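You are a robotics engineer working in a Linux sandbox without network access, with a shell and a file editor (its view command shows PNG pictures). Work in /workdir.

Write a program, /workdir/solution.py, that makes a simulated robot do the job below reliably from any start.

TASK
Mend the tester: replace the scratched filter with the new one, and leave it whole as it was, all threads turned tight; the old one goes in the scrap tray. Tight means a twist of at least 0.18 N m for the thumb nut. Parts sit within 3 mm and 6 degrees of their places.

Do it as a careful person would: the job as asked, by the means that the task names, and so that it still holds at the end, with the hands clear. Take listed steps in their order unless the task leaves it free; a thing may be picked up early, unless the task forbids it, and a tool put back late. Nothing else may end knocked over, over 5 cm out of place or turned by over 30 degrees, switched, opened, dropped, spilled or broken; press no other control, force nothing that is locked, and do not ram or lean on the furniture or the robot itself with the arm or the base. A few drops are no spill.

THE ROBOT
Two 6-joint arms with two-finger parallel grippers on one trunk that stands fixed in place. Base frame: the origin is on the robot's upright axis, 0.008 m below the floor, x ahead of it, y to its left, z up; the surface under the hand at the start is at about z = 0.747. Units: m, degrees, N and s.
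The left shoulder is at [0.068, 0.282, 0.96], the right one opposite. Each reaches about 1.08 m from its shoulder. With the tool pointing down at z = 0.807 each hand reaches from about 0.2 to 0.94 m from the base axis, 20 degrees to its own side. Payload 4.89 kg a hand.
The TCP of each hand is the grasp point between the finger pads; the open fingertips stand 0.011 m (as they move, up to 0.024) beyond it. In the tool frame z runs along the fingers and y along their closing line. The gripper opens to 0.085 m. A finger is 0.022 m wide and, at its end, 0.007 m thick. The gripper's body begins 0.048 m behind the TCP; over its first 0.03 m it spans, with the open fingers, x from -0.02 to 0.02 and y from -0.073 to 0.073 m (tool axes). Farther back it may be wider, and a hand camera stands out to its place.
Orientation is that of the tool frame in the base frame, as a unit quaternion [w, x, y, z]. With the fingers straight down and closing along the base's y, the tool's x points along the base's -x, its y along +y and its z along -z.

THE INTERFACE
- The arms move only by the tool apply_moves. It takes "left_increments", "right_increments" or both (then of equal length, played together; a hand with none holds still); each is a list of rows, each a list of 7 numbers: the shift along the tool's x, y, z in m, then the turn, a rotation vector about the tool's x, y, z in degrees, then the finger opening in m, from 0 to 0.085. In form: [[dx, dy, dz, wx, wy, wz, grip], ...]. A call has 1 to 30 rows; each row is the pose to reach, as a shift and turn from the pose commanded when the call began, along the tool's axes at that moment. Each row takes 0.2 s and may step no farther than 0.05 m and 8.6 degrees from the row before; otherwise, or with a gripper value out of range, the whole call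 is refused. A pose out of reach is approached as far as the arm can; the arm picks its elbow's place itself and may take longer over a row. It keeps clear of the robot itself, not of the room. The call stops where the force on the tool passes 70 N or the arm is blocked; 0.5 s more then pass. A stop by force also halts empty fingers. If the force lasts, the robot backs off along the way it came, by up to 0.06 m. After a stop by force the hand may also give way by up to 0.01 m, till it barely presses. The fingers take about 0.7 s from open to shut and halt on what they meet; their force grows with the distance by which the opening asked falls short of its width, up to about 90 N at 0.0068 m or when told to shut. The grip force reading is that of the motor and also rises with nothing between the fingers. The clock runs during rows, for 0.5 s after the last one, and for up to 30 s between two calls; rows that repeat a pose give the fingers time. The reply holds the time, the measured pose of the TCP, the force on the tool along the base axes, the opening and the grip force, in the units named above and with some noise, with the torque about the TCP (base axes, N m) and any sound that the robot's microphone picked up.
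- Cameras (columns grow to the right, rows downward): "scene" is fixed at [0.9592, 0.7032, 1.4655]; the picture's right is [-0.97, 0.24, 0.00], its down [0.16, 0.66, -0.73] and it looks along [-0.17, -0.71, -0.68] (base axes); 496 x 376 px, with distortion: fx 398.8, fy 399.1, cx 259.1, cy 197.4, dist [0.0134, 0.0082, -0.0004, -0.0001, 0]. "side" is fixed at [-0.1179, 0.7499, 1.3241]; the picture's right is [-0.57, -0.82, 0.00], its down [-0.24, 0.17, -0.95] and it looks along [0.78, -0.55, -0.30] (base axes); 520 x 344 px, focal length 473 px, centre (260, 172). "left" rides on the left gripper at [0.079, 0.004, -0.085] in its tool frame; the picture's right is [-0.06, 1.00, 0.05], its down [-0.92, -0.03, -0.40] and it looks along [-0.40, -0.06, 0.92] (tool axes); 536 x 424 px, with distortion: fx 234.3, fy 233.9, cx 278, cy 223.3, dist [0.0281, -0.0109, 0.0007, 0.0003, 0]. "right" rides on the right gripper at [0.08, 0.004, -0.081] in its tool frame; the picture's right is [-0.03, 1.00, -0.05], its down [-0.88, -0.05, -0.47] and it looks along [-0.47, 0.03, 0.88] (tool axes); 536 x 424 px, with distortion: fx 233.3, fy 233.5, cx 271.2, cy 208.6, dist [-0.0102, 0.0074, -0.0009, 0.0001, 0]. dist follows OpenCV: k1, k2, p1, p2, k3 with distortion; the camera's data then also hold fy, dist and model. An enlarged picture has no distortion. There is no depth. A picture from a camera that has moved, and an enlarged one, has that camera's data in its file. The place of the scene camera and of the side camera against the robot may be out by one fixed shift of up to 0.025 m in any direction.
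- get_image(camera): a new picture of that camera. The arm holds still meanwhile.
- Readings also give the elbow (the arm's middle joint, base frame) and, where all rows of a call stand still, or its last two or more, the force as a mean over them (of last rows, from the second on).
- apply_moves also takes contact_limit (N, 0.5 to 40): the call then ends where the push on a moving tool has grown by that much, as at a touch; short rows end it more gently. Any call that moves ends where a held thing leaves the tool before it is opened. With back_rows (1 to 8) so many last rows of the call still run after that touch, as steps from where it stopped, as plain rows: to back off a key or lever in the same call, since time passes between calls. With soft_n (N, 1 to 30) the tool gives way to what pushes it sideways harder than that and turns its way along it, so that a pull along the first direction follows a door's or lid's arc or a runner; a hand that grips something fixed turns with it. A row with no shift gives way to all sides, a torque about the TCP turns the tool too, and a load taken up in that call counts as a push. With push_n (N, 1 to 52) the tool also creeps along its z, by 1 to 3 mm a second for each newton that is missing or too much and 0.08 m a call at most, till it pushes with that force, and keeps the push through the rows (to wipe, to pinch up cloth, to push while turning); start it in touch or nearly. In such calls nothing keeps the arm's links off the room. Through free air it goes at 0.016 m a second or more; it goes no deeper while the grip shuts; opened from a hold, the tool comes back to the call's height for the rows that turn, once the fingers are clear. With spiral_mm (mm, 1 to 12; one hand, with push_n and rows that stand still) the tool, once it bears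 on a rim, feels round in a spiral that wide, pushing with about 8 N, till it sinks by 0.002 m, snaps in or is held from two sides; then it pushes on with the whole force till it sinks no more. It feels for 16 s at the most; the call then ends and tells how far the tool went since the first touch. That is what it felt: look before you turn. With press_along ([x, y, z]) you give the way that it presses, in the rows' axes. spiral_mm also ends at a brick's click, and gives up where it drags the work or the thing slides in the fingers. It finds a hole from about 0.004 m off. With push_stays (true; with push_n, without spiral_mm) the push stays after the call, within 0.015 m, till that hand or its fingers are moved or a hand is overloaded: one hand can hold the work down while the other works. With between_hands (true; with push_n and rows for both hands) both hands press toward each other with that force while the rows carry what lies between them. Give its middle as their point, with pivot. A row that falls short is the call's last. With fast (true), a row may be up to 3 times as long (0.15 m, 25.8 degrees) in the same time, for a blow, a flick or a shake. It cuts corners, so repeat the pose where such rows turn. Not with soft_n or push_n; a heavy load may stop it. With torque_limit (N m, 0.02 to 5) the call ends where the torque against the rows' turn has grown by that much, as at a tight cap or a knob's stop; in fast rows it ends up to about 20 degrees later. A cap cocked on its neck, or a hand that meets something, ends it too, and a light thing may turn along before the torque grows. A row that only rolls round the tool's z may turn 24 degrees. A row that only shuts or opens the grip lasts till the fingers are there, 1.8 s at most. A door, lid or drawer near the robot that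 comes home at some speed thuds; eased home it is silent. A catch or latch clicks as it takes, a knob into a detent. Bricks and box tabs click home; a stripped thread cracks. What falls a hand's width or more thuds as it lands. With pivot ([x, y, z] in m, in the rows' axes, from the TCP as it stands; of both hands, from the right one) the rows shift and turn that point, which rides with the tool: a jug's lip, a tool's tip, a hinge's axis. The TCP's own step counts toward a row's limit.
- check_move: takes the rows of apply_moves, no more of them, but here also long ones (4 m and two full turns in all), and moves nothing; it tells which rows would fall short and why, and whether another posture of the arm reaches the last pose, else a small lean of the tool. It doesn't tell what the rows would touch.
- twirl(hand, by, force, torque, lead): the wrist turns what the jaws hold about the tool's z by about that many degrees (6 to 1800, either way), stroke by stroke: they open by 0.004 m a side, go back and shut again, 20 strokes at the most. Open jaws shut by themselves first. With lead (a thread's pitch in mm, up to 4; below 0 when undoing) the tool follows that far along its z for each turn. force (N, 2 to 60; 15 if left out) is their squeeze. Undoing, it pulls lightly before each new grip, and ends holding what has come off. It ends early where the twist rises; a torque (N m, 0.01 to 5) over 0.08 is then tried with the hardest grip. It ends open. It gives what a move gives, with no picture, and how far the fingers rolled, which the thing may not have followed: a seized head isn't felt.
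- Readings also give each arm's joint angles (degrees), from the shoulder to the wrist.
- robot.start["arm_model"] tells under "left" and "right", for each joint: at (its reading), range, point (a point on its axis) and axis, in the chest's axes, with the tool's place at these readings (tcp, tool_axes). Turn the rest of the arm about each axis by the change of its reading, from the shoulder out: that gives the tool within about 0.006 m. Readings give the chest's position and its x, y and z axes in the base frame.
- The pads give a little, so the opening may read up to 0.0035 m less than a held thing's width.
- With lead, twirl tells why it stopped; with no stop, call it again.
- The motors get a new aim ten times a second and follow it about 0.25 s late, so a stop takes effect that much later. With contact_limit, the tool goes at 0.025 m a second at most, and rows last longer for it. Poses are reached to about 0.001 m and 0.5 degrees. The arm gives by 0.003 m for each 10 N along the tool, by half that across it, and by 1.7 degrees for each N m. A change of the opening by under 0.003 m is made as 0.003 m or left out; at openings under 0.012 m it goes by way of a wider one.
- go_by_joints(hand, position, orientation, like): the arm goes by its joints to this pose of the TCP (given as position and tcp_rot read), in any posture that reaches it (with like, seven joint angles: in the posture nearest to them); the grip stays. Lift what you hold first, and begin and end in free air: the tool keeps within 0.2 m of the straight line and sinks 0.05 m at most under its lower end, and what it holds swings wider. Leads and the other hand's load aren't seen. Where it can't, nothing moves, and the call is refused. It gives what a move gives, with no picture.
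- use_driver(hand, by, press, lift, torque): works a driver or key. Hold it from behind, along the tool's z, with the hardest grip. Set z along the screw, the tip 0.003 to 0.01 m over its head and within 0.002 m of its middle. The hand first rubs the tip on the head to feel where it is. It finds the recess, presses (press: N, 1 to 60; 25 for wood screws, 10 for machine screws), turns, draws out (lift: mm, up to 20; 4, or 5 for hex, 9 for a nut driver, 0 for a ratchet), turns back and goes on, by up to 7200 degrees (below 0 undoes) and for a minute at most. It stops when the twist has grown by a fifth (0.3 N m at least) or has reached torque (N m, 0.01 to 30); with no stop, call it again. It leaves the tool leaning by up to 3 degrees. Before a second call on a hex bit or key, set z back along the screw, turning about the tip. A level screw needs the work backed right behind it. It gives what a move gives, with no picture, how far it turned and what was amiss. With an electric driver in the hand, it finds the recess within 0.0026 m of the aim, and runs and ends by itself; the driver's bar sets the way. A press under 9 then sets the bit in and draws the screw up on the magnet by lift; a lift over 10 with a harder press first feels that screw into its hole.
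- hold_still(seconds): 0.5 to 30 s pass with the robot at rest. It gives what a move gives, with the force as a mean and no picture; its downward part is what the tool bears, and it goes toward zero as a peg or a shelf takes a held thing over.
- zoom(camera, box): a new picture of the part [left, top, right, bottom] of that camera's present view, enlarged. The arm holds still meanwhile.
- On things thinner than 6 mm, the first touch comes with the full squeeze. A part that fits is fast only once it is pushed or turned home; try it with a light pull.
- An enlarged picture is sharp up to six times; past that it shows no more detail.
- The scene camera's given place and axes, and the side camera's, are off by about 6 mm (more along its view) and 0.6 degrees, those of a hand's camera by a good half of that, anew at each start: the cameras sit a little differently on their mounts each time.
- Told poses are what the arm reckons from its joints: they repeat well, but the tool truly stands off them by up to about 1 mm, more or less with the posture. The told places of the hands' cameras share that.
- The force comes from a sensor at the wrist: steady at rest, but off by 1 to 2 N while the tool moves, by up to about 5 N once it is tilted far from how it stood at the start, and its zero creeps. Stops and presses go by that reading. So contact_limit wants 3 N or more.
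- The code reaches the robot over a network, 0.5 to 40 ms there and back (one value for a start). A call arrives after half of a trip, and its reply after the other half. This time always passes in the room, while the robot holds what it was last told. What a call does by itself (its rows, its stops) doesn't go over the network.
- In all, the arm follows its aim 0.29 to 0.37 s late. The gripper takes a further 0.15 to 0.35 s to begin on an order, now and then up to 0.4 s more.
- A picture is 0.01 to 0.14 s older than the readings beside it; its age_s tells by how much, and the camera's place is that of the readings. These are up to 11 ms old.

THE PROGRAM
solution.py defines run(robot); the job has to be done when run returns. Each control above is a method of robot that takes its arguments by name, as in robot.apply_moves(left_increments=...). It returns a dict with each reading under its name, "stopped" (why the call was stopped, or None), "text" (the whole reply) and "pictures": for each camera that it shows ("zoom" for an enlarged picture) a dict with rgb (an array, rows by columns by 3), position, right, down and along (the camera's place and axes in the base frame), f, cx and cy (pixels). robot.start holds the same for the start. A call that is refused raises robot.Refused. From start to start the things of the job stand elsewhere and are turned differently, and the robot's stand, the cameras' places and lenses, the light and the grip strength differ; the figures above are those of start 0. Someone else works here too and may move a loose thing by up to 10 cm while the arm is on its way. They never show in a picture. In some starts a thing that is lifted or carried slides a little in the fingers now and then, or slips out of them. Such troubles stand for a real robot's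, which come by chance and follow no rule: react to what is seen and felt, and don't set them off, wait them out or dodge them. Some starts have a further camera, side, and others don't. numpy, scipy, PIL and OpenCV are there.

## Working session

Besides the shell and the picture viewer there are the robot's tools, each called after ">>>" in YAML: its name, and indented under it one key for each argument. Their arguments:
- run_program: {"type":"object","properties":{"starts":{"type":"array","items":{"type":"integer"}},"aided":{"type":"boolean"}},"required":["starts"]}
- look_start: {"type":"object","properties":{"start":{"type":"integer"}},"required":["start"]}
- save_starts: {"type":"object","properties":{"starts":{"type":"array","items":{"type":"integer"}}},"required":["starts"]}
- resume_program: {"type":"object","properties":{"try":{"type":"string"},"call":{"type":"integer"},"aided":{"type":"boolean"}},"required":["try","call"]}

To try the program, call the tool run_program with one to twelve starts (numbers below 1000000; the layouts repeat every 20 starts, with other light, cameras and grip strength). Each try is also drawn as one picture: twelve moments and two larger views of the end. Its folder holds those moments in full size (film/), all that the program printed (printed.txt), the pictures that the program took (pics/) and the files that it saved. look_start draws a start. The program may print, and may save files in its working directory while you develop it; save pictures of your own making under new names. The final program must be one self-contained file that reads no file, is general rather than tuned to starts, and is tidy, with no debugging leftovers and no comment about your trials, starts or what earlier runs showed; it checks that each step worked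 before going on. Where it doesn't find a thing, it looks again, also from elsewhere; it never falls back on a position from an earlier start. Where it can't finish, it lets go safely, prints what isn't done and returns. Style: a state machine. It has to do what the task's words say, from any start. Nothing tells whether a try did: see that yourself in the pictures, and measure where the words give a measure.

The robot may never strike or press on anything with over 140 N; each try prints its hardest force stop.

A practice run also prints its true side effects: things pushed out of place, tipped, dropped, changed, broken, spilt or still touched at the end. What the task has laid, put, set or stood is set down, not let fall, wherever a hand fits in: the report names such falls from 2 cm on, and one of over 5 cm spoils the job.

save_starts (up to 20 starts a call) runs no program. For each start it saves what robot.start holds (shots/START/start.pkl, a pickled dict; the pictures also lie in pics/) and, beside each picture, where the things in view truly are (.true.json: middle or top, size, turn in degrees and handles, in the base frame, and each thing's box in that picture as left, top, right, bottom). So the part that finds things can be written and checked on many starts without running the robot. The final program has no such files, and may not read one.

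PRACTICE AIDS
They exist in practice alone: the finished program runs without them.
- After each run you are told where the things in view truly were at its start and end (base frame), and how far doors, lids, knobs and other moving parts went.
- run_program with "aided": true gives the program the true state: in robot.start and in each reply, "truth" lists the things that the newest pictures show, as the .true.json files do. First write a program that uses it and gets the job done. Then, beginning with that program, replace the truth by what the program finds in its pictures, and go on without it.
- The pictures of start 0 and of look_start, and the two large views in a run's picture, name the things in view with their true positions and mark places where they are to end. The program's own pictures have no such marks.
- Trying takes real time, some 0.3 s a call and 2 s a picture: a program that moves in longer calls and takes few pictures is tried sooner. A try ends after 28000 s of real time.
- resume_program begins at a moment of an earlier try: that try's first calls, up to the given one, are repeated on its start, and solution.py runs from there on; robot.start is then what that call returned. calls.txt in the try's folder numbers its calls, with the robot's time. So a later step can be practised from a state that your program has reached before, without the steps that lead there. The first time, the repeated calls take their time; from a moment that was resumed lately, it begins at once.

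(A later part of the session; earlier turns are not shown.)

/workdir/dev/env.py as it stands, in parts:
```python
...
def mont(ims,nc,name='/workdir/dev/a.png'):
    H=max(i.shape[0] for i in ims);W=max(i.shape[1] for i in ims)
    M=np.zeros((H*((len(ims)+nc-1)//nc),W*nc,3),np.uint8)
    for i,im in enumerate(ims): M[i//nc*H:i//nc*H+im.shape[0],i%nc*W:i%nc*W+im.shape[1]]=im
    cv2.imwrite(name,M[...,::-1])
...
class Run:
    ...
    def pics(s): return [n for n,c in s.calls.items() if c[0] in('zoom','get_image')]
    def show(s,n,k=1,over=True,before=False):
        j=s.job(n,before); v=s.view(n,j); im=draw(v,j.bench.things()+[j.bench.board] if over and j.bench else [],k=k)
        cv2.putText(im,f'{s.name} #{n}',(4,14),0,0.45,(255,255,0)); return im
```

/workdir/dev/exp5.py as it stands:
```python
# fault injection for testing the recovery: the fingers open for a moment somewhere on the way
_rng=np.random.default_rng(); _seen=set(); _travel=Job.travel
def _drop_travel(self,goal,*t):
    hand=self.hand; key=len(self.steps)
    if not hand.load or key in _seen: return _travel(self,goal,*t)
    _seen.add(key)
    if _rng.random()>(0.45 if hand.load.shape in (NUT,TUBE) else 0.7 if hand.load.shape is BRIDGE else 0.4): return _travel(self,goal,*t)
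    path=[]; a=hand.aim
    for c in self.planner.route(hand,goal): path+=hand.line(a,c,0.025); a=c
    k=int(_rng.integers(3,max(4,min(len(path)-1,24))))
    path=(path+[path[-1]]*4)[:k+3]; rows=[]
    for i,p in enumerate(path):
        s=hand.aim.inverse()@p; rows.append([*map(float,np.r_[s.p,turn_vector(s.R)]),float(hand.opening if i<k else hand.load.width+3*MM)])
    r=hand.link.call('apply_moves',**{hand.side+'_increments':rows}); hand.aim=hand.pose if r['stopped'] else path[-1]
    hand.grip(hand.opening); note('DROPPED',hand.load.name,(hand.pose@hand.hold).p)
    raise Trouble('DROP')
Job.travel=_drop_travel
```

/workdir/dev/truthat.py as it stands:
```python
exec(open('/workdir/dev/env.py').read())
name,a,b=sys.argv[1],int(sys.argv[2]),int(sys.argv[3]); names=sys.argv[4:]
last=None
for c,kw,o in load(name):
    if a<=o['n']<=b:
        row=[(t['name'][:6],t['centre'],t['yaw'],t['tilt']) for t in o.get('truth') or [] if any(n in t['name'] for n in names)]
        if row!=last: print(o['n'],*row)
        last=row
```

```bash
cd /workdir && python dev/truthat.py 025_start110 495 900 nut | cut -c1-200 | head -30; sed -n '/#500 t=/,/#536 t=/p' runs/025_start110/log.txt | grep -v "^track" | cut -c1-180
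```

```text
495 ('thumb ', [0.701, -0.109, 0.751], 164.0, 0) ('thumb ', [0.805, -0.069, 0.864], 159.0, 0)
502 ('thumb ', [0.701, -0.109, 0.781], 164.0, 0) ('thumb ', [0.805, -0.069, 0.864], 159.0, 0)
503 ('thumb ', [0.701, -0.109, 0.751], 131.0, 0) ('thumb ', [0.805, -0.069, 0.864], 159.0, 0)
530 ('thumb ', [0.701, -0.109, 0.781], 131.0, 0) ('thumb ', [0.805, -0.069, 0.864], 159.0, 0)
531 ('thumb ', [0.662, -0.269, 0.753], 154.0, 11) ('thumb ', [0.805, -0.069, 0.864], 159.0, 0)
532 ('thumb ', [0.651, -0.27, 0.755], 151.0, 42) ('thumb ', [0.805, -0.069, 0.864], 159.0, 0)
   #500 t=849.5 l n=3 [0.0 0.0 0.0|0 0 0|34.2] 700.3 -109.7 770.9 F -0.18 0.57 0.54 Tz 0.01 w 34.0 0.1 j 17
   #501 t=850.8 l n=1 [0.0 0.0 0.0|0 0 0|22.2] 700.3 -109.7 771.0 F -0.1 0.33 0.67 Tz 0.0 w 26.0 23.2 j 17
STATE LIFT thumb nut @501
   #502 t=853.0 l n=8 [0.0 0.0 -30.0|0 -0 0|22.2] cont=6.0 700.2 -109.5 800.7 F 0.2 -0.1 -0.8 Tz 0.0 w 26.0 23.5 j 17
STATE CARRY thumb nut @502
   #503 t=854.8 l n=6 [0.1 -0.2 -119.8|0 -0 0|22.2] 700.5 -109.5 917.1 F 0.2 0.2 -0.9 Tz -0.02 w 22.4 0.0 j 17 stopped:row 6 ( the held thing left the tool; the commanded p heard:t
TROUBLE stopped on the way: stopped in row 6 (left hand): the held thing left the tool; the commanded pose is now the measured one
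STATE RECOVER thumb nut @503 err [-0.6 -0.2 -0.6] tilt 0
   #504 t=856.1 l n=3 [0.0 0.0 0.0|0 0 0|22.2] 700.5 -109.6 917.2 F 0.51 0.33 -0.69 Tz -0.01 w 22.4 0.1 j 17
   #505 t=857.4 l n=1 [0.0 0.0 0.0|0 0 0|34.2] 700.5 -109.6 917.3 F 0.53 0.33 -0.71 Tz -0.02 w 34.4 0.1 j 17
STATE CHOOSE thumb nut @505 err [-104.4  -40.6   32.6] tilt 0
STATE SEARCH thumb nut @505
   #506 t=861.1 l n=15 [-1.3 9.8 -10.0|-0 0 -83|34.2] 703.8 -100.2 927.5 F 0.05 0.33 -0.24 Tz 0.0 w 34.4 0.1 j 99
   #507 zoom left [74, 0, 419, 272]
   #508 t=865.2 l n=17 [-112.2 59.7 -39.8|0 0 100|34.2] 686.3 26.2 967.1 F -0.17 -0.1 -0.19 Tz -0.01 w 34.4 0.0 j -8
   #509 zoom left [27, 100, 269, 292]
   #510 t=867.9 l n=10 [-0.0 -220.0 0.1|-0 0 0|34.2] 575.7 -164.0 966.8 F 0.28 0.3 0.41 Tz 0.01 w 34.4 0.0 j 8
   #511 zoom left [223, 111, 460, 298]
   #512 t=872.0 l n=17 [-78.4 100.1 40.0|0 0 100|34.2] 693.4 -117.1 926.8 F -0.02 0.4 -0.11 Tz 0.01 w 34.4 0.0 j -100
   #513 zoom left [75, 0, 422, 273]
   #514 t=886.2 l n=30 [19.6 -3.5 -0.1|0 0 160|34.2] 703.9 -100.4 927.1 F 0.17 0.01 0.35 Tz 0.01 w 34.4 0.0 j 99
   #515 zoom left [184, 86, 315, 190]
   #516 t=890.4 l n=17 [-112.2 59.8 -40.0|-0 0 100|34.2] 686.9 25.7 967.1 F -0.15 -0.12 0.43 Tz -0.01 w 34.4 0.0 j -8
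   #517 zoom left [111, 151, 218, 236]
   #518 t=893.1 l n=10 [0.1 -220.0 -0.0|0 0 0|34.2] 575.9 -164.1 966.9 F 0.35 0.26 -0.02 Tz 0.01 w 34.4 0.2 j 8
   #519 zoom left [276, 160, 383, 244]
   #520 t=897.2 l n=17 [-78.3 100.2 40.0|0 0 100|34.2] 694.3 -117.3 927.0 F 0.3 -0.02 0.0 Tz 0.0 w 34.4 0.1 j -99
   #521 zoom left [190, 90, 311, 186]
guess [ 0.7   -0.109  0.75 ] 0.74 [ 0.7  -0.11  0.75] 1 0.79 0.99 1.0 [([0.701, -0.109, 0.751], 131.0, 0), ([0.805, -0.069, 0.864], 159.0, 0)]
STATE CHOOSE thumb nut @521 err [-0.6 -0.6 -0.8] tilt 0
STATE APPROACH thumb nut @521
plan left SEAT [ 0.      0.     27.8992] (8.632630283583296, array([0., 0., 0.])) (-73.30708929146331, array([0., 0., 0.])) [0.8353 0.0428 0.8555]
   #522 t=903.5 l n=18 [9.9 0.1 111.2|-0 -0 -109|34.2] 700.5 -109.6 816.0 F 0.19 0.02 0.44 Tz 0.02 w 34.4 0.0 j 8
   #523 get_image left
   #524 zoom left [190, 157, 298, 242]
check thumb nut [ 0.   -0.16  0.  ] 0.93 1.0 1.0
STATE GRASP thumb nut @524 err [-0.6 -0.7 -0.8] tilt 0
   #525 t=904.5 l n=1 [0.0 0.0 0.0|0 0 0|34.2] 700.5 -109.6 816.1 F 0.17 -0.02 0.38 Tz 0.02 w 34.4 0.0 j 8
   #526 t=905.8 l n=3 [-0.1 -0.1 29.0|-0 -0 -0|34.2] 700.3 -109.5 786.2 F 0.3 0.2 0.3 Tz 0.01 w 34.4 0.1 j 8
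   #527 t=907.4 l n=5 [-0.1 -0.0 15.9|-0 -0 -0|34.2] cont=4.800000000000001 700.3 -109.8 770.5 F -0.3 0.3 0.5 Tz 0.02 w 34.4 0.0 j 8
   #528 t=908.7 l n=3 [0.0 0.0 0.0|0 0 0|34.2] 700.3 -109.8 770.8 F -0.18 0.25 0.49 Tz 0.02 w 34.4 0.0 j 8
   #529 t=910.0 l n=1 [0.0 0.0 0.0|0 0 0|22.2] 700.5 -109.7 771.0 F -0.08 0.26 0.66 Tz 0.0 w 26.0 23.2 j 8
STATE LIFT thumb nut @529
   #530 t=912.2 l n=8 [0.0 -0.0 -30.0|-0 -0 -0|22.2] cont=6.0 700.3 -109.6 801.1 F 0.5 -0.2 -0.1 Tz -0.02 w 26.0 23.4 j 8
STATE CARRY thumb nut @530
   #531 t=914.1 l n=6 [0.2 -0.0 -120.3|0 0 0|22.2] 700.4 -109.5 921.7 F 0.5 -0.1 0.1 Tz -0.02 w 22.0 0.4 j 8 stopped:row 6 ( the held thing left the tool; the commanded p heard:thu
TROUBLE stopped on the way: stopped in row 6 (left hand): the held thing left the tool; the commanded pose is now the measured one
STATE RECOVER thumb nut @531 err [-104.6  -40.7 -113.8] tilt 0
   #532 t=915.4 l n=3 [0.0 0.0 0.0|0 0 0|22.2] 700.5 -109.5 921.5 F 0.5 -0.06 -0.15 Tz -0.02 w 22.0 0.1 j 8
   #533 t=916.7 l n=1 [0.0 0.0 0.0|0 0 0|34.2] 700.5 -109.5 921.5 F 0.51 -0.1 -0.17 Tz -0.02 w 34.0 0.0 j 8
STATE CHOOSE thumb nut @533 err [-104.5  -40.5   36.9] tilt 0
STATE SEARCH thumb nut @533
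   #534 t=920.5 l n=16 [0.2 10.0 -5.4|-0 -0 -91|34.2] 704.0 -100.4 927.1 F 0.01 -0.26 0.29 Tz 0.01 w 34.0 0.1 j 99
   #535 zoom left [75, 0, 419, 272]
   #536 t=924.7 l n=17 [-112.2 59.8 -40.0|-0 -0 100|34.2] 686.7 25.7 966.8 F 0.02 0.17 0.03 Tz 0.0 w 34.0 0.1 j -8
```

```bash
cd /workdir && python dev/build.py exp=dev/exp5.py
```

```text
2072 lines
```

>>> run_program:
  starts: [181,182,184,186,188,191,193,196]
  aided: true

```text
start 181: the program ran to its end; ended at 1792 s after 917 calls; force stops 0; side effects: none; picture: runs/034_start181/film.png
truly, at the start (base frame, m): tester base middle [0.84, 0.082, 0.806], turned -57.0 degrees; new filter middle [0.968, 0.124, 0.752], turned -131.0 degrees; stage plate middle [0.84, 0.082, 0.792], turned -57.0 degrees; eyepiece bridge middle [0.84, 0.082, 0.856], turned -57.0 degrees; spacer tube middle [0.809, 0.128, 0.822], turned -57.0 degrees; spacer tube middle [0.87, 0.035, 0.822], turned -57.0 degrees; thumb nut middle [0.809, 0.128, 0.863], turned 116.0 degrees; thumb nut middle [0.87, 0.035, 0.862], turned 75.0 degrees; scratched filter middle [0.84, 0.082, 0.782], turned -57.0 degrees; scrap top [1.004, -0.15, 0.751], turned -32.0 degrees; yellow t-shirt middle [0.613, 0.489, 0.768], its own corners (two of the hem, then the upper outer ends) [[0.568, 0.555, 0.738], [0.612, 0.497, 0.738], [0.554, 0.396, 0.738], [0.65, 0.576, 0.738]], the middle of its top edge [0.637, 0.406, 0.742], 21% lying open
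truly, at the end (base frame, m): tester base middle [0.84, 0.082, 0.806], turned -57.0 degrees; new filter middle [0.84, 0.082, 0.782], turned 92.0 degrees; stage plate middle [0.84, 0.081, 0.792], turned -57.0 degrees; eyepiece bridge middle [0.84, 0.082, 0.856], turned -57.0 degrees; spacer tube middle [0.81, 0.129, 0.821], turned -55.0 degrees; spacer tube middle [0.871, 0.035, 0.821], turned -74.0 degrees; thumb nut middle [0.809, 0.128, 0.861], turned -30.0 degrees; thumb nut middle [0.87, 0.035, 0.861], turned -99.0 degrees; scratched filter middle [0.993, -0.143, 0.756], turned 145.0 degrees; scrap top [1.004, -0.15, 0.751], turned -32.0 degrees; yellow t-shirt middle [0.613, 0.489, 0.768], its own corners (two of the hem, then the upper outer ends) [[0.568, 0.555, 0.738], [0.612, 0.497, 0.738], [0.554, 0.396, 0.738], [0.65, 0.576, 0.738]], the middle of its top edge [0.637, 0.406, 0.742], 21% lying open
carry: DROP
carry: DROP
carry: DROP
grasp: the scratched filter is not between the fingers
carry: DROP
carry: DROP
carry: DROP
carry: DROP

start 182: the program ran to its end; ended at 1478 s after 796 calls; force stops 0; side effects: none; picture: runs/034_start182/film.png
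truly, at the start (base frame, m): tester base middle [0.64, -0.255, 0.815], turned -103.0 degrees; new filter middle [0.818, -0.251, 0.758], turned 127.0 degrees; stage plate middle [0.64, -0.255, 0.8], turned -103.0 degrees; eyepiece bridge middle [0.64, -0.255, 0.868], turned -103.0 degrees; spacer tube middle [0.653, -0.198, 0.831], turned -103.0 degrees; spacer tube middle [0.626, -0.312, 0.831], turned -103.0 degrees; thumb nut middle [0.654, -0.198, 0.875], turned 106.0 degrees; thumb nut middle [0.627, -0.312, 0.876], turned -21.0 degrees; scratched filter middle [0.64, -0.255, 0.789], turned -103.0 degrees; scrap top [0.651, -0.421, 0.756], turned 113.0 degrees; scrap tray middle [0.651, -0.421, 0.763], turned 113.0 degrees; teal cloth middle [0.588, -0.69, 0.765], its own corners [[0.592, -0.647, 0.746], [0.51, -0.638, 0.76], [0.575, -0.636, 0.795], [0.718, -0.725, 0.742]], 18% lying open
truly, at the end (base frame, m): tester base middle [0.639, -0.254, 0.815], turned -103.0 degrees; new filter middle [0.639, -0.254, 0.789], turned -168.0 degrees; stage plate middle [0.639, -0.254, 0.8], turned -103.0 degrees; eyepiece bridge middle [0.64, -0.254, 0.867], turned -103.0 degrees; spacer tube middle [0.653, -0.197, 0.831], turned -96.0 degrees; spacer tube middle [0.626, -0.311, 0.831], turned -103.0 degrees; thumb nut middle [0.653, -0.197, 0.873], turned 11.0 degrees; thumb nut middle [0.625, -0.312, 0.873], turned 14.0 degrees; scratched filter middle [0.651, -0.423, 0.762], turned -172.0 degrees; scrap top [0.652, -0.421, 0.756], turned 113.0 degrees; scrap tray middle [0.652, -0.421, 0.763], turned 113.0 degrees
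carry: DROP
carry: stopped on the way: stopped in row 9 (right hand): the held thing left the tool; the commanded pose is now the measured one
carry: DROP
carry: DROP
carry: DROP
grasp: the fingers met something on the way to the thumb nut
grasp: the fingers met something on the way to the thumb nut
grasp: the fingers met something on the way to the thumb nut
grasp: the fingers met something on the way to the thumb nut

start 184: the program ran to its end; ended at 2404 s after 970 calls; force stops 0; side effects: pt nut0 on the floor; picture: runs/034_start184/film.png
truly, at the start (base frame, m): tester base middle [0.733, 0.089, 0.805], turned -92.0 degrees; new filter middle [0.694, -0.062, 0.749], turned -136.0 degrees; stage plate middle [0.733, 0.089, 0.79], turned -92.0 degrees; eyepiece bridge middle [0.733, 0.089, 0.857], turned -92.0 degrees; spacer tube middle [0.736, 0.147, 0.821], turned -92.0 degrees; spacer tube middle [0.731, 0.031, 0.821], turned -92.0 degrees; thumb nut middle [0.736, 0.147, 0.862], turned -92.0 degrees; thumb nut middle [0.731, 0.031, 0.862], turned -92.0 degrees; scratched filter middle [0.733, 0.089, 0.78], turned -92.0 degrees; scrap top [0.749, -0.195, 0.747], turned -101.0 degrees; yellow t-shirt middle [0.683, 0.567, 0.764], its own corners (two of the hem, then the upper outer ends) [[0.68, 0.646, 0.734], [0.687, 0.574, 0.734], [0.585, 0.518, 0.733], [0.761, 0.621, 0.733]], the middle of its top edge [0.66, 0.483, 0.737], 21% lying open; scrap tray middle [0.749, -0.195, 0.754], turned -101.0 degrees; work board middle [0.688, 0.017, 0.744], turned -84.0 degrees
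truly, at the end (base frame, m): tester base middle [0.734, 0.089, 0.805], turned -93.0 degrees; new filter middle [0.734, 0.089, 0.78], turned -114.0 degrees; stage plate middle [0.734, 0.088, 0.79], turned -93.0 degrees; eyepiece bridge middle [0.734, 0.089, 0.857], turned -93.0 degrees; spacer tube middle [0.737, 0.146, 0.821], turned -165.0 degrees; spacer tube middle [0.731, 0.031, 0.821], turned 131.0 degrees; thumb nut middle [0.467, -0.195, 0.0], turned 171.0 degrees; thumb nut middle [0.731, 0.031, 0.862], turned -152.0 degrees; scratched filter middle [0.751, -0.198, 0.753], turned -117.0 degrees; scrap top [0.749, -0.195, 0.747], turned -101.0 degrees; teal cloth middle [0.662, -0.51, 0.756], its own corners [[0.658, -0.467, 0.737], [0.575, -0.476, 0.751], [0.638, -0.46, 0.786], [0.797, -0.516, 0.733]], 18% lying open
carry: DROP
carry: DROP
carry: DROP
carry: DROP
carry: DROP
carry: DROP
carry: DROP
search: the thumb nut was not found
search: the thumb nut was not found
search: the thumb nut was not found
Not done: the thumb nut was not fitted.
Not done: the eyepiece bridge was not brought back, with the whole tester, to where it stood.

start 186: the program ran to its end; ended at 1733 s after 774 calls; force stops 0; side effects: none; picture: runs/034_start186/film.png
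truly, at the start (base frame, m): tester base middle [0.705, -0.054, 0.822], turned -82.0 degrees; new filter middle [0.735, -0.257, 0.765], turned -41.0 degrees; stage plate middle [0.705, -0.054, 0.807], turned -82.0 degrees; eyepiece bridge middle [0.705, -0.054, 0.874], turned -82.0 degrees; spacer tube middle [0.697, 0.004, 0.838], turned -82.0 degrees; spacer tube middle [0.713, -0.112, 0.838], turned -82.0 degrees; thumb nut middle [0.697, 0.004, 0.88], turned -82.0 degrees; thumb nut middle [0.713, -0.112, 0.88], turned -82.0 degrees; scratched filter middle [0.705, -0.054, 0.796], turned -82.0 degrees; scrap top [0.662, -0.393, 0.763], turned 123.0 degrees; scrap tray middle [0.662, -0.393, 0.77], turned 123.0 degrees; teal cloth middle [0.577, -0.578, 0.772], its own corners [[0.582, -0.535, 0.754], [0.5, -0.525, 0.767], [0.565, -0.524, 0.802], [0.707, -0.615, 0.75]], 18% lying open
truly, at the end (base frame, m): tester base middle [0.699, -0.031, 0.822], turned -86.0 degrees; new filter middle [0.698, -0.032, 0.796], turned 24.0 degrees; stage plate middle [0.795, -0.012, 0.763], turned -73.0 degrees; eyepiece bridge middle [0.68, 0.148, 0.779], turned -98.0 degrees; spacer tube middle [0.579, -0.179, 0.786], turned -99.0 degrees; spacer tube middle [0.591, -0.086, 0.786], turned -83.0 degrees; thumb nut middle [0.655, -0.187, 0.767], turned 100.0 degrees; thumb nut middle [0.609, 0.004, 0.767], turned -170.0 degrees; scratched filter middle [0.67, -0.37, 0.769], turned -160.0 degrees; scrap top [0.668, -0.372, 0.763], turned 124.0 degrees; teal cloth middle [0.577, -0.578, 0.772], its own corners [[0.582, -0.535, 0.754], [0.5, -0.525, 0.767], [0.565, -0.524, 0.802], [0.707, -0.615, 0.75]], 18% lying open; scrap tray middle [0.668, -0.372, 0.77], turned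 124.0 degrees
carry: DROP
carry: DROP
carry: DROP
carry: DROP
carry: DROP
Not done: the stage plate was not fitted.
Not done: the spacer tube was not fitted.
Not done: the spacer tube was not fitted.
Not done: the eyepiece bridge was not fitted.
Not done: the thumb nut was not fitted.
Not done: the thumb nut was not fitted.
Not done: the eyepiece bridge was not brought back, with the whole tester, to where it stood.

start 188: the program ran to its end; ended at 1801 s after 935 calls; force stops 0; side effects: none; picture: runs/034_start188/film.png
truly, at the start (base frame, m): tester base middle [0.694, 0.046, 0.821], turned -91.0 degrees; new filter middle [0.713, -0.084, 0.765], turned 159.0 degrees; stage plate middle [0.694, 0.046, 0.806], turned -91.0 degrees; eyepiece bridge middle [0.694, 0.046, 0.872], turned -91.0 degrees; spacer tube middle [0.695, 0.103, 0.836], turned -91.0 degrees; spacer tube middle [0.694, -0.01, 0.836], turned -91.0 degrees; thumb nut middle [0.695, 0.103, 0.878], turned 131.0 degrees; thumb nut middle [0.694, -0.01, 0.879], turned 26.0 degrees; scratched filter middle [0.694, 0.046, 0.796], turned -91.0 degrees; scrap top [0.699, -0.229, 0.764], turned -17.0 degrees; yellow t-shirt middle [0.698, 0.534, 0.781], its own corners (two of the hem, then the upper outer ends) [[0.694, 0.613, 0.751], [0.702, 0.541, 0.751], [0.599, 0.486, 0.75], [0.776, 0.588, 0.75]], the middle of its top edge [0.674, 0.45, 0.754], 21% lying open; scrap tray middle [0.699, -0.229, 0.77], turned -17.0 degrees
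truly, at the end (base frame, m): tester base middle [0.695, 0.045, 0.821], turned -91.0 degrees; new filter middle [0.695, 0.045, 0.796], turned 91.0 degrees; stage plate middle [0.696, 0.045, 0.806], turned -91.0 degrees; eyepiece bridge middle [0.696, 0.045, 0.872], turned -91.0 degrees; spacer tube middle [0.697, 0.102, 0.836], turned 162.0 degrees; spacer tube middle [0.694, -0.012, 0.836], turned -89.0 degrees; thumb nut middle [0.697, 0.102, 0.877], turned -144.0 degrees; thumb nut middle [0.694, -0.012, 0.877], turned 75.0 degrees; scratched filter middle [0.7, -0.229, 0.769], turned -121.0 degrees; scrap top [0.699, -0.229, 0.764], turned -17.0 degrees; teal cloth middle [0.673, -0.543, 0.773], its own corners [[0.669, -0.5, 0.754], [0.586, -0.509, 0.768], [0.649, -0.493, 0.803], [0.809, -0.549, 0.75]], 18% lying open
carry: DROP
carry: DROP
carry: DROP
lift: the stage plate did not come free
carry: DROP
carry: DROP
carry: DROP
carry: DROP
carry: DROP

start 191: the program ran to its end; ended at 1667 s after 889 calls; force stops 0; side effects: none; picture: runs/034_start191/film.png
truly, at the start (base frame, m): tester base middle [0.607, 0.097, 0.801], turned -110.0 degrees; new filter middle [0.715, -0.129, 0.747], turned -82.0 degrees; stage plate middle [0.607, 0.097, 0.787], turned -110.0 degrees; eyepiece bridge middle [0.607, 0.097, 0.852], turned -110.0 degrees; spacer tube middle [0.626, 0.149, 0.817], turned -110.0 degrees; spacer tube middle [0.588, 0.044, 0.817], turned -110.0 degrees; thumb nut middle [0.626, 0.149, 0.857], turned -110.0 degrees; thumb nut middle [0.588, 0.044, 0.857], turned -1.0 degrees; scratched filter middle [0.607, 0.097, 0.777], turned -110.0 degrees; scrap top [0.622, -0.209, 0.746], turned -172.0 degrees;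 scrap tray middle [0.622, -0.209, 0.752], turned -172.0 degrees; yellow t-shirt middle [0.612, 0.571, 0.763], its own corners (two of the hem, then the upper outer ends) [[0.609, 0.65, 0.733], [0.616, 0.578, 0.733], [0.512, 0.525, 0.733], [0.69, 0.624, 0.733]], the middle of its top edge [0.586, 0.488, 0.737], 21% lying open; teal cloth middle [0.569, -0.505, 0.755], its own corners [[0.565, -0.462, 0.736], [0.482, -0.469, 0.75], [0.546, -0.455, 0.785], [0.704, -0.513, 0.732]], 18% lying open; work board middle [0.606, 0.06, 0.743], turned -90.0 degrees
truly, at the end (base frame, m): tester base middle [0.608, 0.097, 0.801], turned -110.0 degrees; new filter middle [0.608, 0.097, 0.777], turned -16.0 degrees; stage plate middle [0.608, 0.098, 0.787], turned -110.0 degrees; eyepiece bridge middle [0.608, 0.098, 0.851], turned -110.0 degrees; spacer tube middle [0.626, 0.149, 0.817], turned -86.0 degrees; spacer tube middle [0.589, 0.044, 0.817], turned -106.0 degrees; thumb nut middle [0.627, 0.15, 0.857], turned -89.0 degrees; thumb nut middle [0.589, 0.045, 0.857], turned 40.0 degrees; scratched filter middle [0.622, -0.209, 0.751], turned 174.0 degrees; scrap top [0.622, -0.209, 0.746], turned -172.0 degrees; teal cloth middle [0.569, -0.505, 0.755], its own corners [[0.565, -0.462, 0.736], [0.482, -0.469, 0.75], [0.546, -0.455, 0.785], [0.704, -0.513, 0.732]], 18% lying open; yellow t-shirt middle [0.612, 0.571, 0.763], its own corners (two of the hem, then the upper outer ends) [[0.609, 0.65, 0.733], [0.616, 0.578, 0.733], [0.512, 0.525, 0.733], [0.69, 0.624, 0.733]], the middle of its top edge [0.586, 0.488, 0.737], 21% lying open; scrap tray middle [0.622, -0.209, 0.752], turned -172.0 degrees
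carry: DROP
grasp: the fingers met something on the way to the thumb nut
grasp: the fingers met something on the way to the thumb nut
carry: DROP
carry: DROP
carry: DROP
carry: DROP
carry: DROP
carry: DROP
carry: DROP

start 193: the program ran to its end; ended at 1607 s after 729 calls; force stops 0; side effects: none; picture: runs/034_start193/film.png
truly, at the start (base frame, m): tester base middle [0.641, 0.283, 0.819], turned -75.0 degrees; new filter middle [0.676, 0.115, 0.764], turned -76.0 degrees; stage plate middle [0.641, 0.283, 0.805], turned -75.0 degrees; eyepiece bridge middle [0.641, 0.283, 0.87], turned -75.0 degrees; spacer tube middle [0.626, 0.338, 0.834], turned -75.0 degrees; spacer tube middle [0.655, 0.228, 0.834], turned -75.0 degrees; thumb nut middle [0.626, 0.338, 0.876], turned 134.0 degrees; thumb nut middle [0.655, 0.228, 0.875], turned -75.0 degrees; scratched filter middle [0.641, 0.283, 0.794], turned -75.0 degrees; scrap top [0.729, -0.011, 0.762], turned -51.0 degrees; scrap tray middle [0.729, -0.011, 0.769], turned -51.0 degrees; work board middle [0.648, 0.236, 0.76], turned -73.0 degrees; yellow t-shirt middle [0.605, 0.718, 0.78], its own corners (two of the hem, then the upper outer ends) [[0.591, 0.797, 0.749], [0.608, 0.726, 0.749], [0.513, 0.659, 0.749], [0.675, 0.782, 0.749]], the middle of its top edge [0.591, 0.633, 0.753], 21% lying open
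truly, at the end (base frame, m): tester base middle [0.641, 0.283, 0.819], turned -75.0 degrees; new filter middle [0.641, 0.283, 0.795], turned -123.0 degrees; stage plate middle [0.749, 0.422, 0.757], turned -72.0 degrees; eyepiece bridge middle [0.534, 0.429, 0.777], turned -74.0 degrees; spacer tube middle [0.545, 0.204, 0.784], turned -53.0 degrees; spacer tube middle [0.729, 0.312, 0.784], turned -64.0 degrees; thumb nut middle [0.524, 0.291, 0.765], turned -176.0 degrees; thumb nut middle [0.578, 0.109, 0.765], turned -52.0 degrees; scratched filter middle [0.73, -0.014, 0.768], turned 44.0 degrees; scrap top [0.729, -0.011, 0.762], turned -51.0 degrees; work board middle [0.648, 0.236, 0.76], turned -73.0 degrees; teal cloth middle [0.714, -0.353, 0.771], its own corners [[0.704, -0.311, 0.753], [0.623, -0.33, 0.766], [0.684, -0.306, 0.801], [0.848, -0.342, 0.749]], 18% lying open
carry: DROP
carry: DROP
carry: DROP
carry: DROP
carry: DROP
carry: DROP
Not done: the stage plate was not fitted.
Not done: the spacer tube was not fitted.
Not done: the spacer tube was not fitted.
Not done: the eyepiece bridge was not fitted.
Not done: the thumb nut was not fitted.
Not done: the thumb nut was not fitted.
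Not done: the eyepiece bridge was not brought back, with the whole tester, to where it stood.

start 196: the program ran to its end; ended at 1626 s after 614 calls; force stops 0; side effects: pt worn was dropped, not set down; picture: runs/034_start196/film.png
truly, at the start (base frame, m): tester base middle [0.735, -0.027, 0.81], turned -140.0 degrees; new filter middle [0.738, -0.235, 0.753], turned -51.0 degrees; stage plate middle [0.735, -0.027, 0.796], turned -140.0 degrees; eyepiece bridge middle [0.735, -0.027, 0.864], turned -140.0 degrees; spacer tube middle [0.78, 0.012, 0.827], turned -140.0 degrees; spacer tube middle [0.689, -0.065, 0.827], turned -140.0 degrees; thumb nut middle [0.78, 0.012, 0.87], turned 3.0 degrees; thumb nut middle [0.689, -0.065, 0.872], turned -110.0 degrees; scratched filter middle [0.735, -0.027, 0.785], turned -140.0 degrees; scrap top [0.633, -0.229, 0.751], turned 58.0 degrees; scrap tray middle [0.633, -0.229, 0.758], turned 58.0 degrees
truly, at the end (base frame, m): tester base middle [0.735, -0.027, 0.81], turned -140.0 degrees; new filter middle [0.755, -0.088, 0.771], turned -31.0 degrees; stage plate middle [0.837, 0.136, 0.761], turned -106.0 degrees; eyepiece bridge middle [0.743, 0.164, 0.767], turned -107.0 degrees; spacer tube middle [0.661, -0.135, 0.774], turned -99.0 degrees; spacer tube middle [0.602, -0.117, 0.774], turned -142.0 degrees; thumb nut middle [0.656, 0.048, 0.755], turned 5.0 degrees; thumb nut middle [0.77, -0.139, 0.755], turned 83.0 degrees; scratched filter middle [0.633, -0.23, 0.757], turned -178.0 degrees; scrap top [0.633, -0.23, 0.751], turned 58.0 degrees; teal cloth middle [0.589, -0.593, 0.76], its own corners [[0.595, -0.551, 0.741], [0.513, -0.539, 0.755], [0.578, -0.539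, 0.79], [0.719, -0.632, 0.737]], 18% lying open; scrap tray middle [0.633, -0.23, 0.758], turned 58.0 degrees
carry: DROP
carry: DROP
carry: DROP
carry: DROP
carry: DROP
search: the new filter was not found
search: the new filter was not found
search: the new filter was not found
Not done: the new filter was not fitted.
Not done: the stage plate was not fitted.
Not done: the spacer tube was not fitted.
Not done: the spacer tube was not fitted.
Not done: the eyepiece bridge was not fitted.
Not done: the thumb nut was not fitted.
Not done: the thumb nut was not fitted.
Not done: the eyepiece bridge was not brought back, with the whole tester, to where it stood.
```

```bash
cd /workdir && for s in 186 193; do echo "=== $s"; n=$(grep -n DROPPED runs/034_start$s/log.txt | tail -1 | cut -d: -f1); grep -n DROPPED runs/034_start$s/log.txt; tail -n +$n runs/034_start$s/log.txt | grep -v "^   #\|^track" | cut -c1-200 | head -70; done
```

```text
=== 186
111:DROPPED thumb nut [ 0.6768 -0.0935  0.9144]
286:DROPPED thumb nut [ 0.6508 -0.0535  0.9145]
378:DROPPED eyepiece bridge [0.6841 0.1253 0.8396]
690:DROPPED new filter [ 0.7358 -0.2574  0.9097]
796:DROPPED stage plate [ 0.7046 -0.0537  0.9107]
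DROPPED stage plate [ 0.7046 -0.0537  0.9107]
TROUBLE DROP
STATE RECOVER stage plate @448 err [ -3.8 155.6  10.3] tilt 180
STATE CHOOSE stage plate @450 err [-80.4  -7.7 151.6] tilt 180
STATE SEARCH stage plate @450
seat 0.21 0.0 0.89
guess [ 0.785 -0.047  0.763] 0.79 [ 0.785 -0.047  0.763] 0 0.9 0.98 0.89 [([0.785, -0.046, 0.763], -84.0, 180)]
STATE CHOOSE stage plate @474 err [ 0.1 -0.9  0. ] tilt 180
STATE APPROACH stage plate @474
STATE SHOVE stage plate @474
STATE SEARCH stage plate @480
guess [ 0.783 -0.034  0.763] 0.88 [ 0.783 -0.034  0.763] 0 0.86 0.98 0.89 [([0.783, -0.034, 0.763], -84.0, 180)]
STATE CHOOSE stage plate @497 err [ 0.5 -0.4  0. ] tilt 180
STATE APPROACH stage plate @497
STATE SHOVE stage plate @497
STATE SEARCH stage plate @502
guess [ 0.783 -0.033  0.763] 0.85 [ 0.783 -0.033  0.763] 0 0.84 0.97 0.89 [([0.783, -0.032, 0.763], -84.0, 180)]
STATE CHOOSE stage plate @519 err [ 0.3 -0.6  0.1] tilt 180
STATE APPROACH stage plate @519
STATE SHOVE stage plate @519
STATE SEARCH stage plate @524
guess [ 0.783 -0.03   0.763] 0.83 [ 0.783 -0.03   0.763] 0 0.82 0.96 0.89 [([0.783, -0.029, 0.763], -84.0, 180)]
STATE CHOOSE stage plate @542 err [ 0.1 -0.8  0.4] tilt 180
STATE APPROACH stage plate @542
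STATE SHOVE stage plate @542
STATE SEARCH stage plate @547
guess [ 0.783 -0.03   0.763] 0.86 [ 0.783 -0.03   0.763] 0 0.88 0.96 0.89 [([0.783, -0.029, 0.763], -84.0, 180)]
STATE CHOOSE stage plate @564 err [ 0.2 -0.6  0.1] tilt 180
STATE APPROACH stage plate @564
STATE SHOVE stage plate @564
STATE SEARCH stage plate @569
guess [ 0.783 -0.029  0.763] 0.84 [ 0.783 -0.029  0.763] 0 0.86 0.96 0.89 [([0.783, -0.028, 0.763], -84.0, 180)]
STATE CHOOSE stage plate @586 err [ 0.1 -0.9  0.1] tilt 180
STATE APPROACH stage plate @586
STATE SHOVE stage plate @586
STATE SEARCH stage plate @591
guess [ 0.783 -0.026  0.763] 0.8 [ 0.783 -0.026  0.763] 0 0.82 0.96 0.89 [([0.782, -0.026, 0.763], -84.0, 180)]
STATE CHOOSE stage plate @608 err [ 0.7 -0.3  0.2] tilt 180
STATE APPROACH stage plate @608
STATE SHOVE stage plate @608
STATE SEARCH stage plate @613
guess [ 0.782 -0.022  0.763] 0.81 [ 0.782 -0.022  0.763] 0 0.82 0.95 0.89 [([0.782, -0.022, 0.763], -84.0, 180)]
STATE CHOOSE stage plate @631 err [ 0.2 -0.4  0.4] tilt 180
STATE APPROACH stage plate @631
STATE SHOVE stage plate @631
STATE SEARCH stage plate @636
guess [ 0.782 -0.022  0.763] 0.8 [ 0.782 -0.022  0.763] 0 0.8 0.96 0.89 [([0.782, -0.021, 0.763], -84.0, 180)]
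STATE CHOOSE stage plate @653 err [-0.  -0.7  0.2] tilt 180
STATE APPROACH stage plate @653
STATE SHOVE stage plate @653
STATE SEARCH stage plate @658
guess [ 0.782 -0.02   0.763] 0.78 [ 0.782 -0.02   0.763] 0 0.82 0.95 0.88 [([0.781, -0.02, 0.763], -85.0, 180)]
STATE CHOOSE stage plate @676 err [ 0.7 -0.4  0.3] tilt 180
STATE APPROACH stage plate @676
STATE SHOVE stage plate @676
STATE SEARCH stage plate @681
guess [ 0.781 -0.017  0.763] 0.78 [ 0.781 -0.017  0.763] 0 0.8 0.95 0.88 [([0.78, -0.016, 0.763], -85.0, 180)]
STATE CHOOSE stage plate @698 err [ 0.8 -0.6  0.2] tilt 180
STATE APPROACH stage plate @698
STATE SHOVE stage plate @698
STATE SEARCH stage plate @703
guess [ 0.781 -0.015  0.763] 0.79 [ 0.781 -0.015  0.763] 0 0.82 0.95 0.88 [([0.78, -0.014, 0.763], -84.0, 180)]
STATE CHOOSE stage plate @720 err [ 0.7 -0.9  0.3] tilt 180
STATE APPROACH stage plate @720
STATE SHOVE stage plate @720
STATE SEARCH stage plate @725
guess [ 0.78  -0.012  0.763] 0.78 [ 0.78  -0.012  0.763] 0 0.81 0.94 0.88 [([0.78, -0.011, 0.763], -85.0, 180)]
STATE CHOOSE stage plate @743 err [ 0.3 -0.9  0.2] tilt 180
STATE APPROACH stage plate @743
STATE SHOVE stage plate @743
=== 193
247:DROPPED eyepiece bridge [0.5339 0.4294 0.8773]
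342:DROPPED spacer tube [0.5459 0.2046 0.8229]
439:DROPPED spacer tube [0.7293 0.313  0.8431]
603:DROPPED scratched filter [0.6916 0.1111 0.8973]
753:DROPPED new filter [0.6405 0.2838 0.8918]
856:DROPPED stage plate [0.6376 0.3205 0.8974]
DROPPED stage plate [0.6376 0.3205 0.8974]
TROUBLE DROP
STATE RECOVER stage plate @468 err [-124.5   34.3   14.4] tilt 11
STATE CHOOSE stage plate @470 err [-111.4 -101.4  144.2] tilt 11
STATE SEARCH stage plate @470
seat 0.19 0.0 0.86
guess [0.749 0.423 0.756] 0.78 [0.75  0.423 0.756] 11 0.79 0.95 1.0 [([0.749, 0.422, 0.757], -72.0, 11)]
STATE CHOOSE stage plate @504 err [ 0.6  0.5 -0.8] tilt 11
STATE APPROACH stage plate @504
STATE SHOVE stage plate @504
STATE SEARCH stage plate @505
guess [0.75  0.423 0.756] 0.72 [0.75  0.423 0.756] 11 0.75 0.94 1.0 [([0.749, 0.422, 0.757], -72.0, 11)]
STATE CHOOSE stage plate @521 err [ 0.6  0.6 -0.8] tilt 11
STATE APPROACH stage plate @521
STATE SHOVE stage plate @521
STATE SEARCH stage plate @522
guess [0.75  0.422 0.756] 0.72 [0.75  0.423 0.756] 11 0.76 0.95 1.0 [([0.749, 0.422, 0.757], -72.0, 11)]
STATE CHOOSE stage plate @538 err [ 0.5  0.5 -0.9] tilt 11
STATE APPROACH stage plate @538
STATE SHOVE stage plate @538
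STATE SEARCH stage plate @539
guess [0.75  0.423 0.756] 0.7 [0.75  0.423 0.756] 11 0.75 0.94 1.0 [([0.749, 0.422, 0.757], -72.0, 11)]
STATE CHOOSE stage plate @555 err [ 0.5  0.6 -0.8] tilt 11
STATE APPROACH stage plate @555
STATE SHOVE stage plate @555
STATE SEARCH stage plate @556
guess [0.749 0.423 0.756] 0.69 [0.75  0.422 0.756] 11 0.73 0.95 1.0 [([0.749, 0.422, 0.757], -72.0, 11)]
STATE CHOOSE stage plate @572 err [ 0.7  0.5 -0.8] tilt 11
STATE APPROACH stage plate @572
STATE SHOVE stage plate @572
STATE SEARCH stage plate @573
guess [0.75  0.422 0.756] 0.72 [0.75  0.423 0.756] 11 0.75 0.96 1.0 [([0.749, 0.422, 0.757], -72.0, 11)]
STATE CHOOSE stage plate @589 err [ 0.6  0.6 -0.8] tilt 11
STATE APPROACH stage plate @589
STATE SHOVE stage plate @589
STATE SEARCH stage plate @590
guess [0.75  0.423 0.756] 0.7 [0.75  0.423 0.756] 11 0.71 0.95 1.0 [([0.749, 0.422, 0.757], -72.0, 11)]
STATE CHOOSE stage plate @606 err [ 0.6  0.6 -0.8] tilt 11
STATE APPROACH stage plate @606
STATE SHOVE stage plate @606
STATE SEARCH stage plate @607
guess [0.75  0.423 0.756] 0.72 [0.749 0.422 0.756] 11 0.75 0.95 1.0 [([0.749, 0.422, 0.757], -72.0, 11)]
STATE CHOOSE stage plate @623 err [ 0.4  0.5 -0.6] tilt 11
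STATE APPROACH stage plate @623
STATE SHOVE stage plate @623
STATE SEARCH stage plate @624
guess [0.75  0.423 0.756] 0.71 [0.75  0.422 0.756] 11 0.73 0.95 1.0 [([0.749, 0.422, 0.757], -72.0, 11)]
STATE CHOOSE stage plate @640 err [ 0.5  0.5 -0.9] tilt 11
STATE APPROACH stage plate @640
STATE SHOVE stage plate @640
STATE SEARCH stage plate @641
guess [0.75  0.423 0.756] 0.71 [0.749 0.422 0.757] 11 0.72 0.96 1.0 [([0.749, 0.422, 0.757], -72.0, 11)]
STATE CHOOSE stage plate @657 err [ 0.5  0.5 -0.4] tilt 11
STATE APPROACH stage plate @657
STATE SHOVE stage plate @657
STATE SEARCH stage plate @658
guess [0.75  0.422 0.756] 0.7 [0.75  0.422 0.756] 11 0.76 0.97 1.0 [([0.749, 0.422, 0.757], -72.0, 11)]
STATE CHOOSE stage plate @674 err [ 0.6  0.4 -0.7] tilt 11
STATE APPROACH stage plate @674
STATE SHOVE stage plate @674
STATE SEARCH stage plate @675
guess [0.75  0.422 0.756] 0.73 [0.75  0.422 0.756] 11 0.78 0.95 1.0 [([0.749, 0.422, 0.757], -72.0, 11)]
STATE CHOOSE stage plate @691 err [ 0.6  0.5 -0.8] tilt 11
STATE APPROACH stage plate @691
STATE SHOVE stage plate @691
STATE SEARCH stage plate @692
guess [0.75  0.423 0.756] 0.71 [0.75  0.422 0.756] 11 0.77 0.95 1.0 [([0.749, 0.422, 0.757], -72.0, 11)]
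STATE CHOOSE stage plate @708 err [ 0.6  0.4 -1. ] tilt 11
STATE APPROACH stage plate @708
STATE SHOVE stage plate @708
```

```bash
cd /workdir && cat dev/show.py; cat > dev/t_see.py <<'EOF'
exec(open('/workdir/dev/env.py').read())
ims=[]
for name,lo in (('034_start186',466),('034_start193',496),('034_start196',None)):
    r=Run(name); ps=r.pics()
    if lo is None:
        n0=[int(l.split('@')[1].split()[0]) for l in open(f'/workdir/runs/{name}/log.txt') if l.startswith('STATE SEARCH new filter')]; print(n0); lo=n0[0]
    for n in [p for p in ps if p>=lo][:3]:
        ims.append(r.show(n,over=False))
mont(ims,3)
EOF
python dev/t_see.py; n=$(grep -n DROPPED runs/034_start196/log.txt | tail -1 | cut -d: -f1); tail -n +$n runs/034_start196/log.txt | grep -v "^   #\|^track" | cut -c1-200 | head -30
```

```text
exec(open('/workdir/dev/env.py').read())
ims=[];nc=3;k=1;over=True
for a in sys.argv[1:]:
    if 'start' in a: r=Run(a)
    elif a[0]=='c': nc=int(a[1:])
    elif a[0]=='k': k=float(a[1:])
    elif a=='raw': over=False
    elif a=='over': over=True
    else: ims.append(r.show(int(a.rstrip('b')),k,over,a.endswith('b')))
mont(ims,min(nc,len(ims)))
[407, 484, 544]
DROPPED new filter [ 0.7353 -0.0256  0.8856]
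TROUBLE DROP
STATE RECOVER new filter @405 err [ -15.5 -147.1  -18.2] tilt 56
STATE CHOOSE new filter @407 err [-19.7  62.4 120.5] tilt 56
STATE SEARCH new filter @407
seat 0.31 0.11 1.0
guess [ 0.757 -0.089  0.77 ] 0.25 [ 0.758 -0.09   0.77 ] 102 0.29 0.98 1.0 [([0.755, -0.088, 0.771], -31.0, 56)]
guess [ 0.76  -0.093  0.772] 0.26 [ 0.758 -0.09   0.772] 102 0.31 0.98 1.0 [([0.755, -0.088, 0.771], -31.0, 56)]
TROUBLE the new filter was not found
STATE RECOVER new filter @482 err [-19.7  62.4 120.5] tilt 56
STATE CHOOSE new filter @484 err [-19.7  62.4 120.5] tilt 56
STATE SEARCH new filter @484
seat 0.31 0.11 1.0
TROUBLE the new filter was not found
STATE RECOVER new filter @542 err [-19.7  62.4 120.5] tilt 56
STATE CHOOSE new filter @544 err [-19.7  62.4 120.5] tilt 56
STATE SEARCH new filter @544
seat 0.29 0.12 1.0
guess [ 0.757 -0.089  0.771] 0.27 [ 0.758 -0.09   0.771] 101 0.33 0.97 1.0 [([0.755, -0.088, 0.771], -31.0, 56)]
TROUBLE the new filter was not found
STATE GIVE_UP new filter @611
STATE WITHDRAW new filter @613
real time 2089 cpu 517
```

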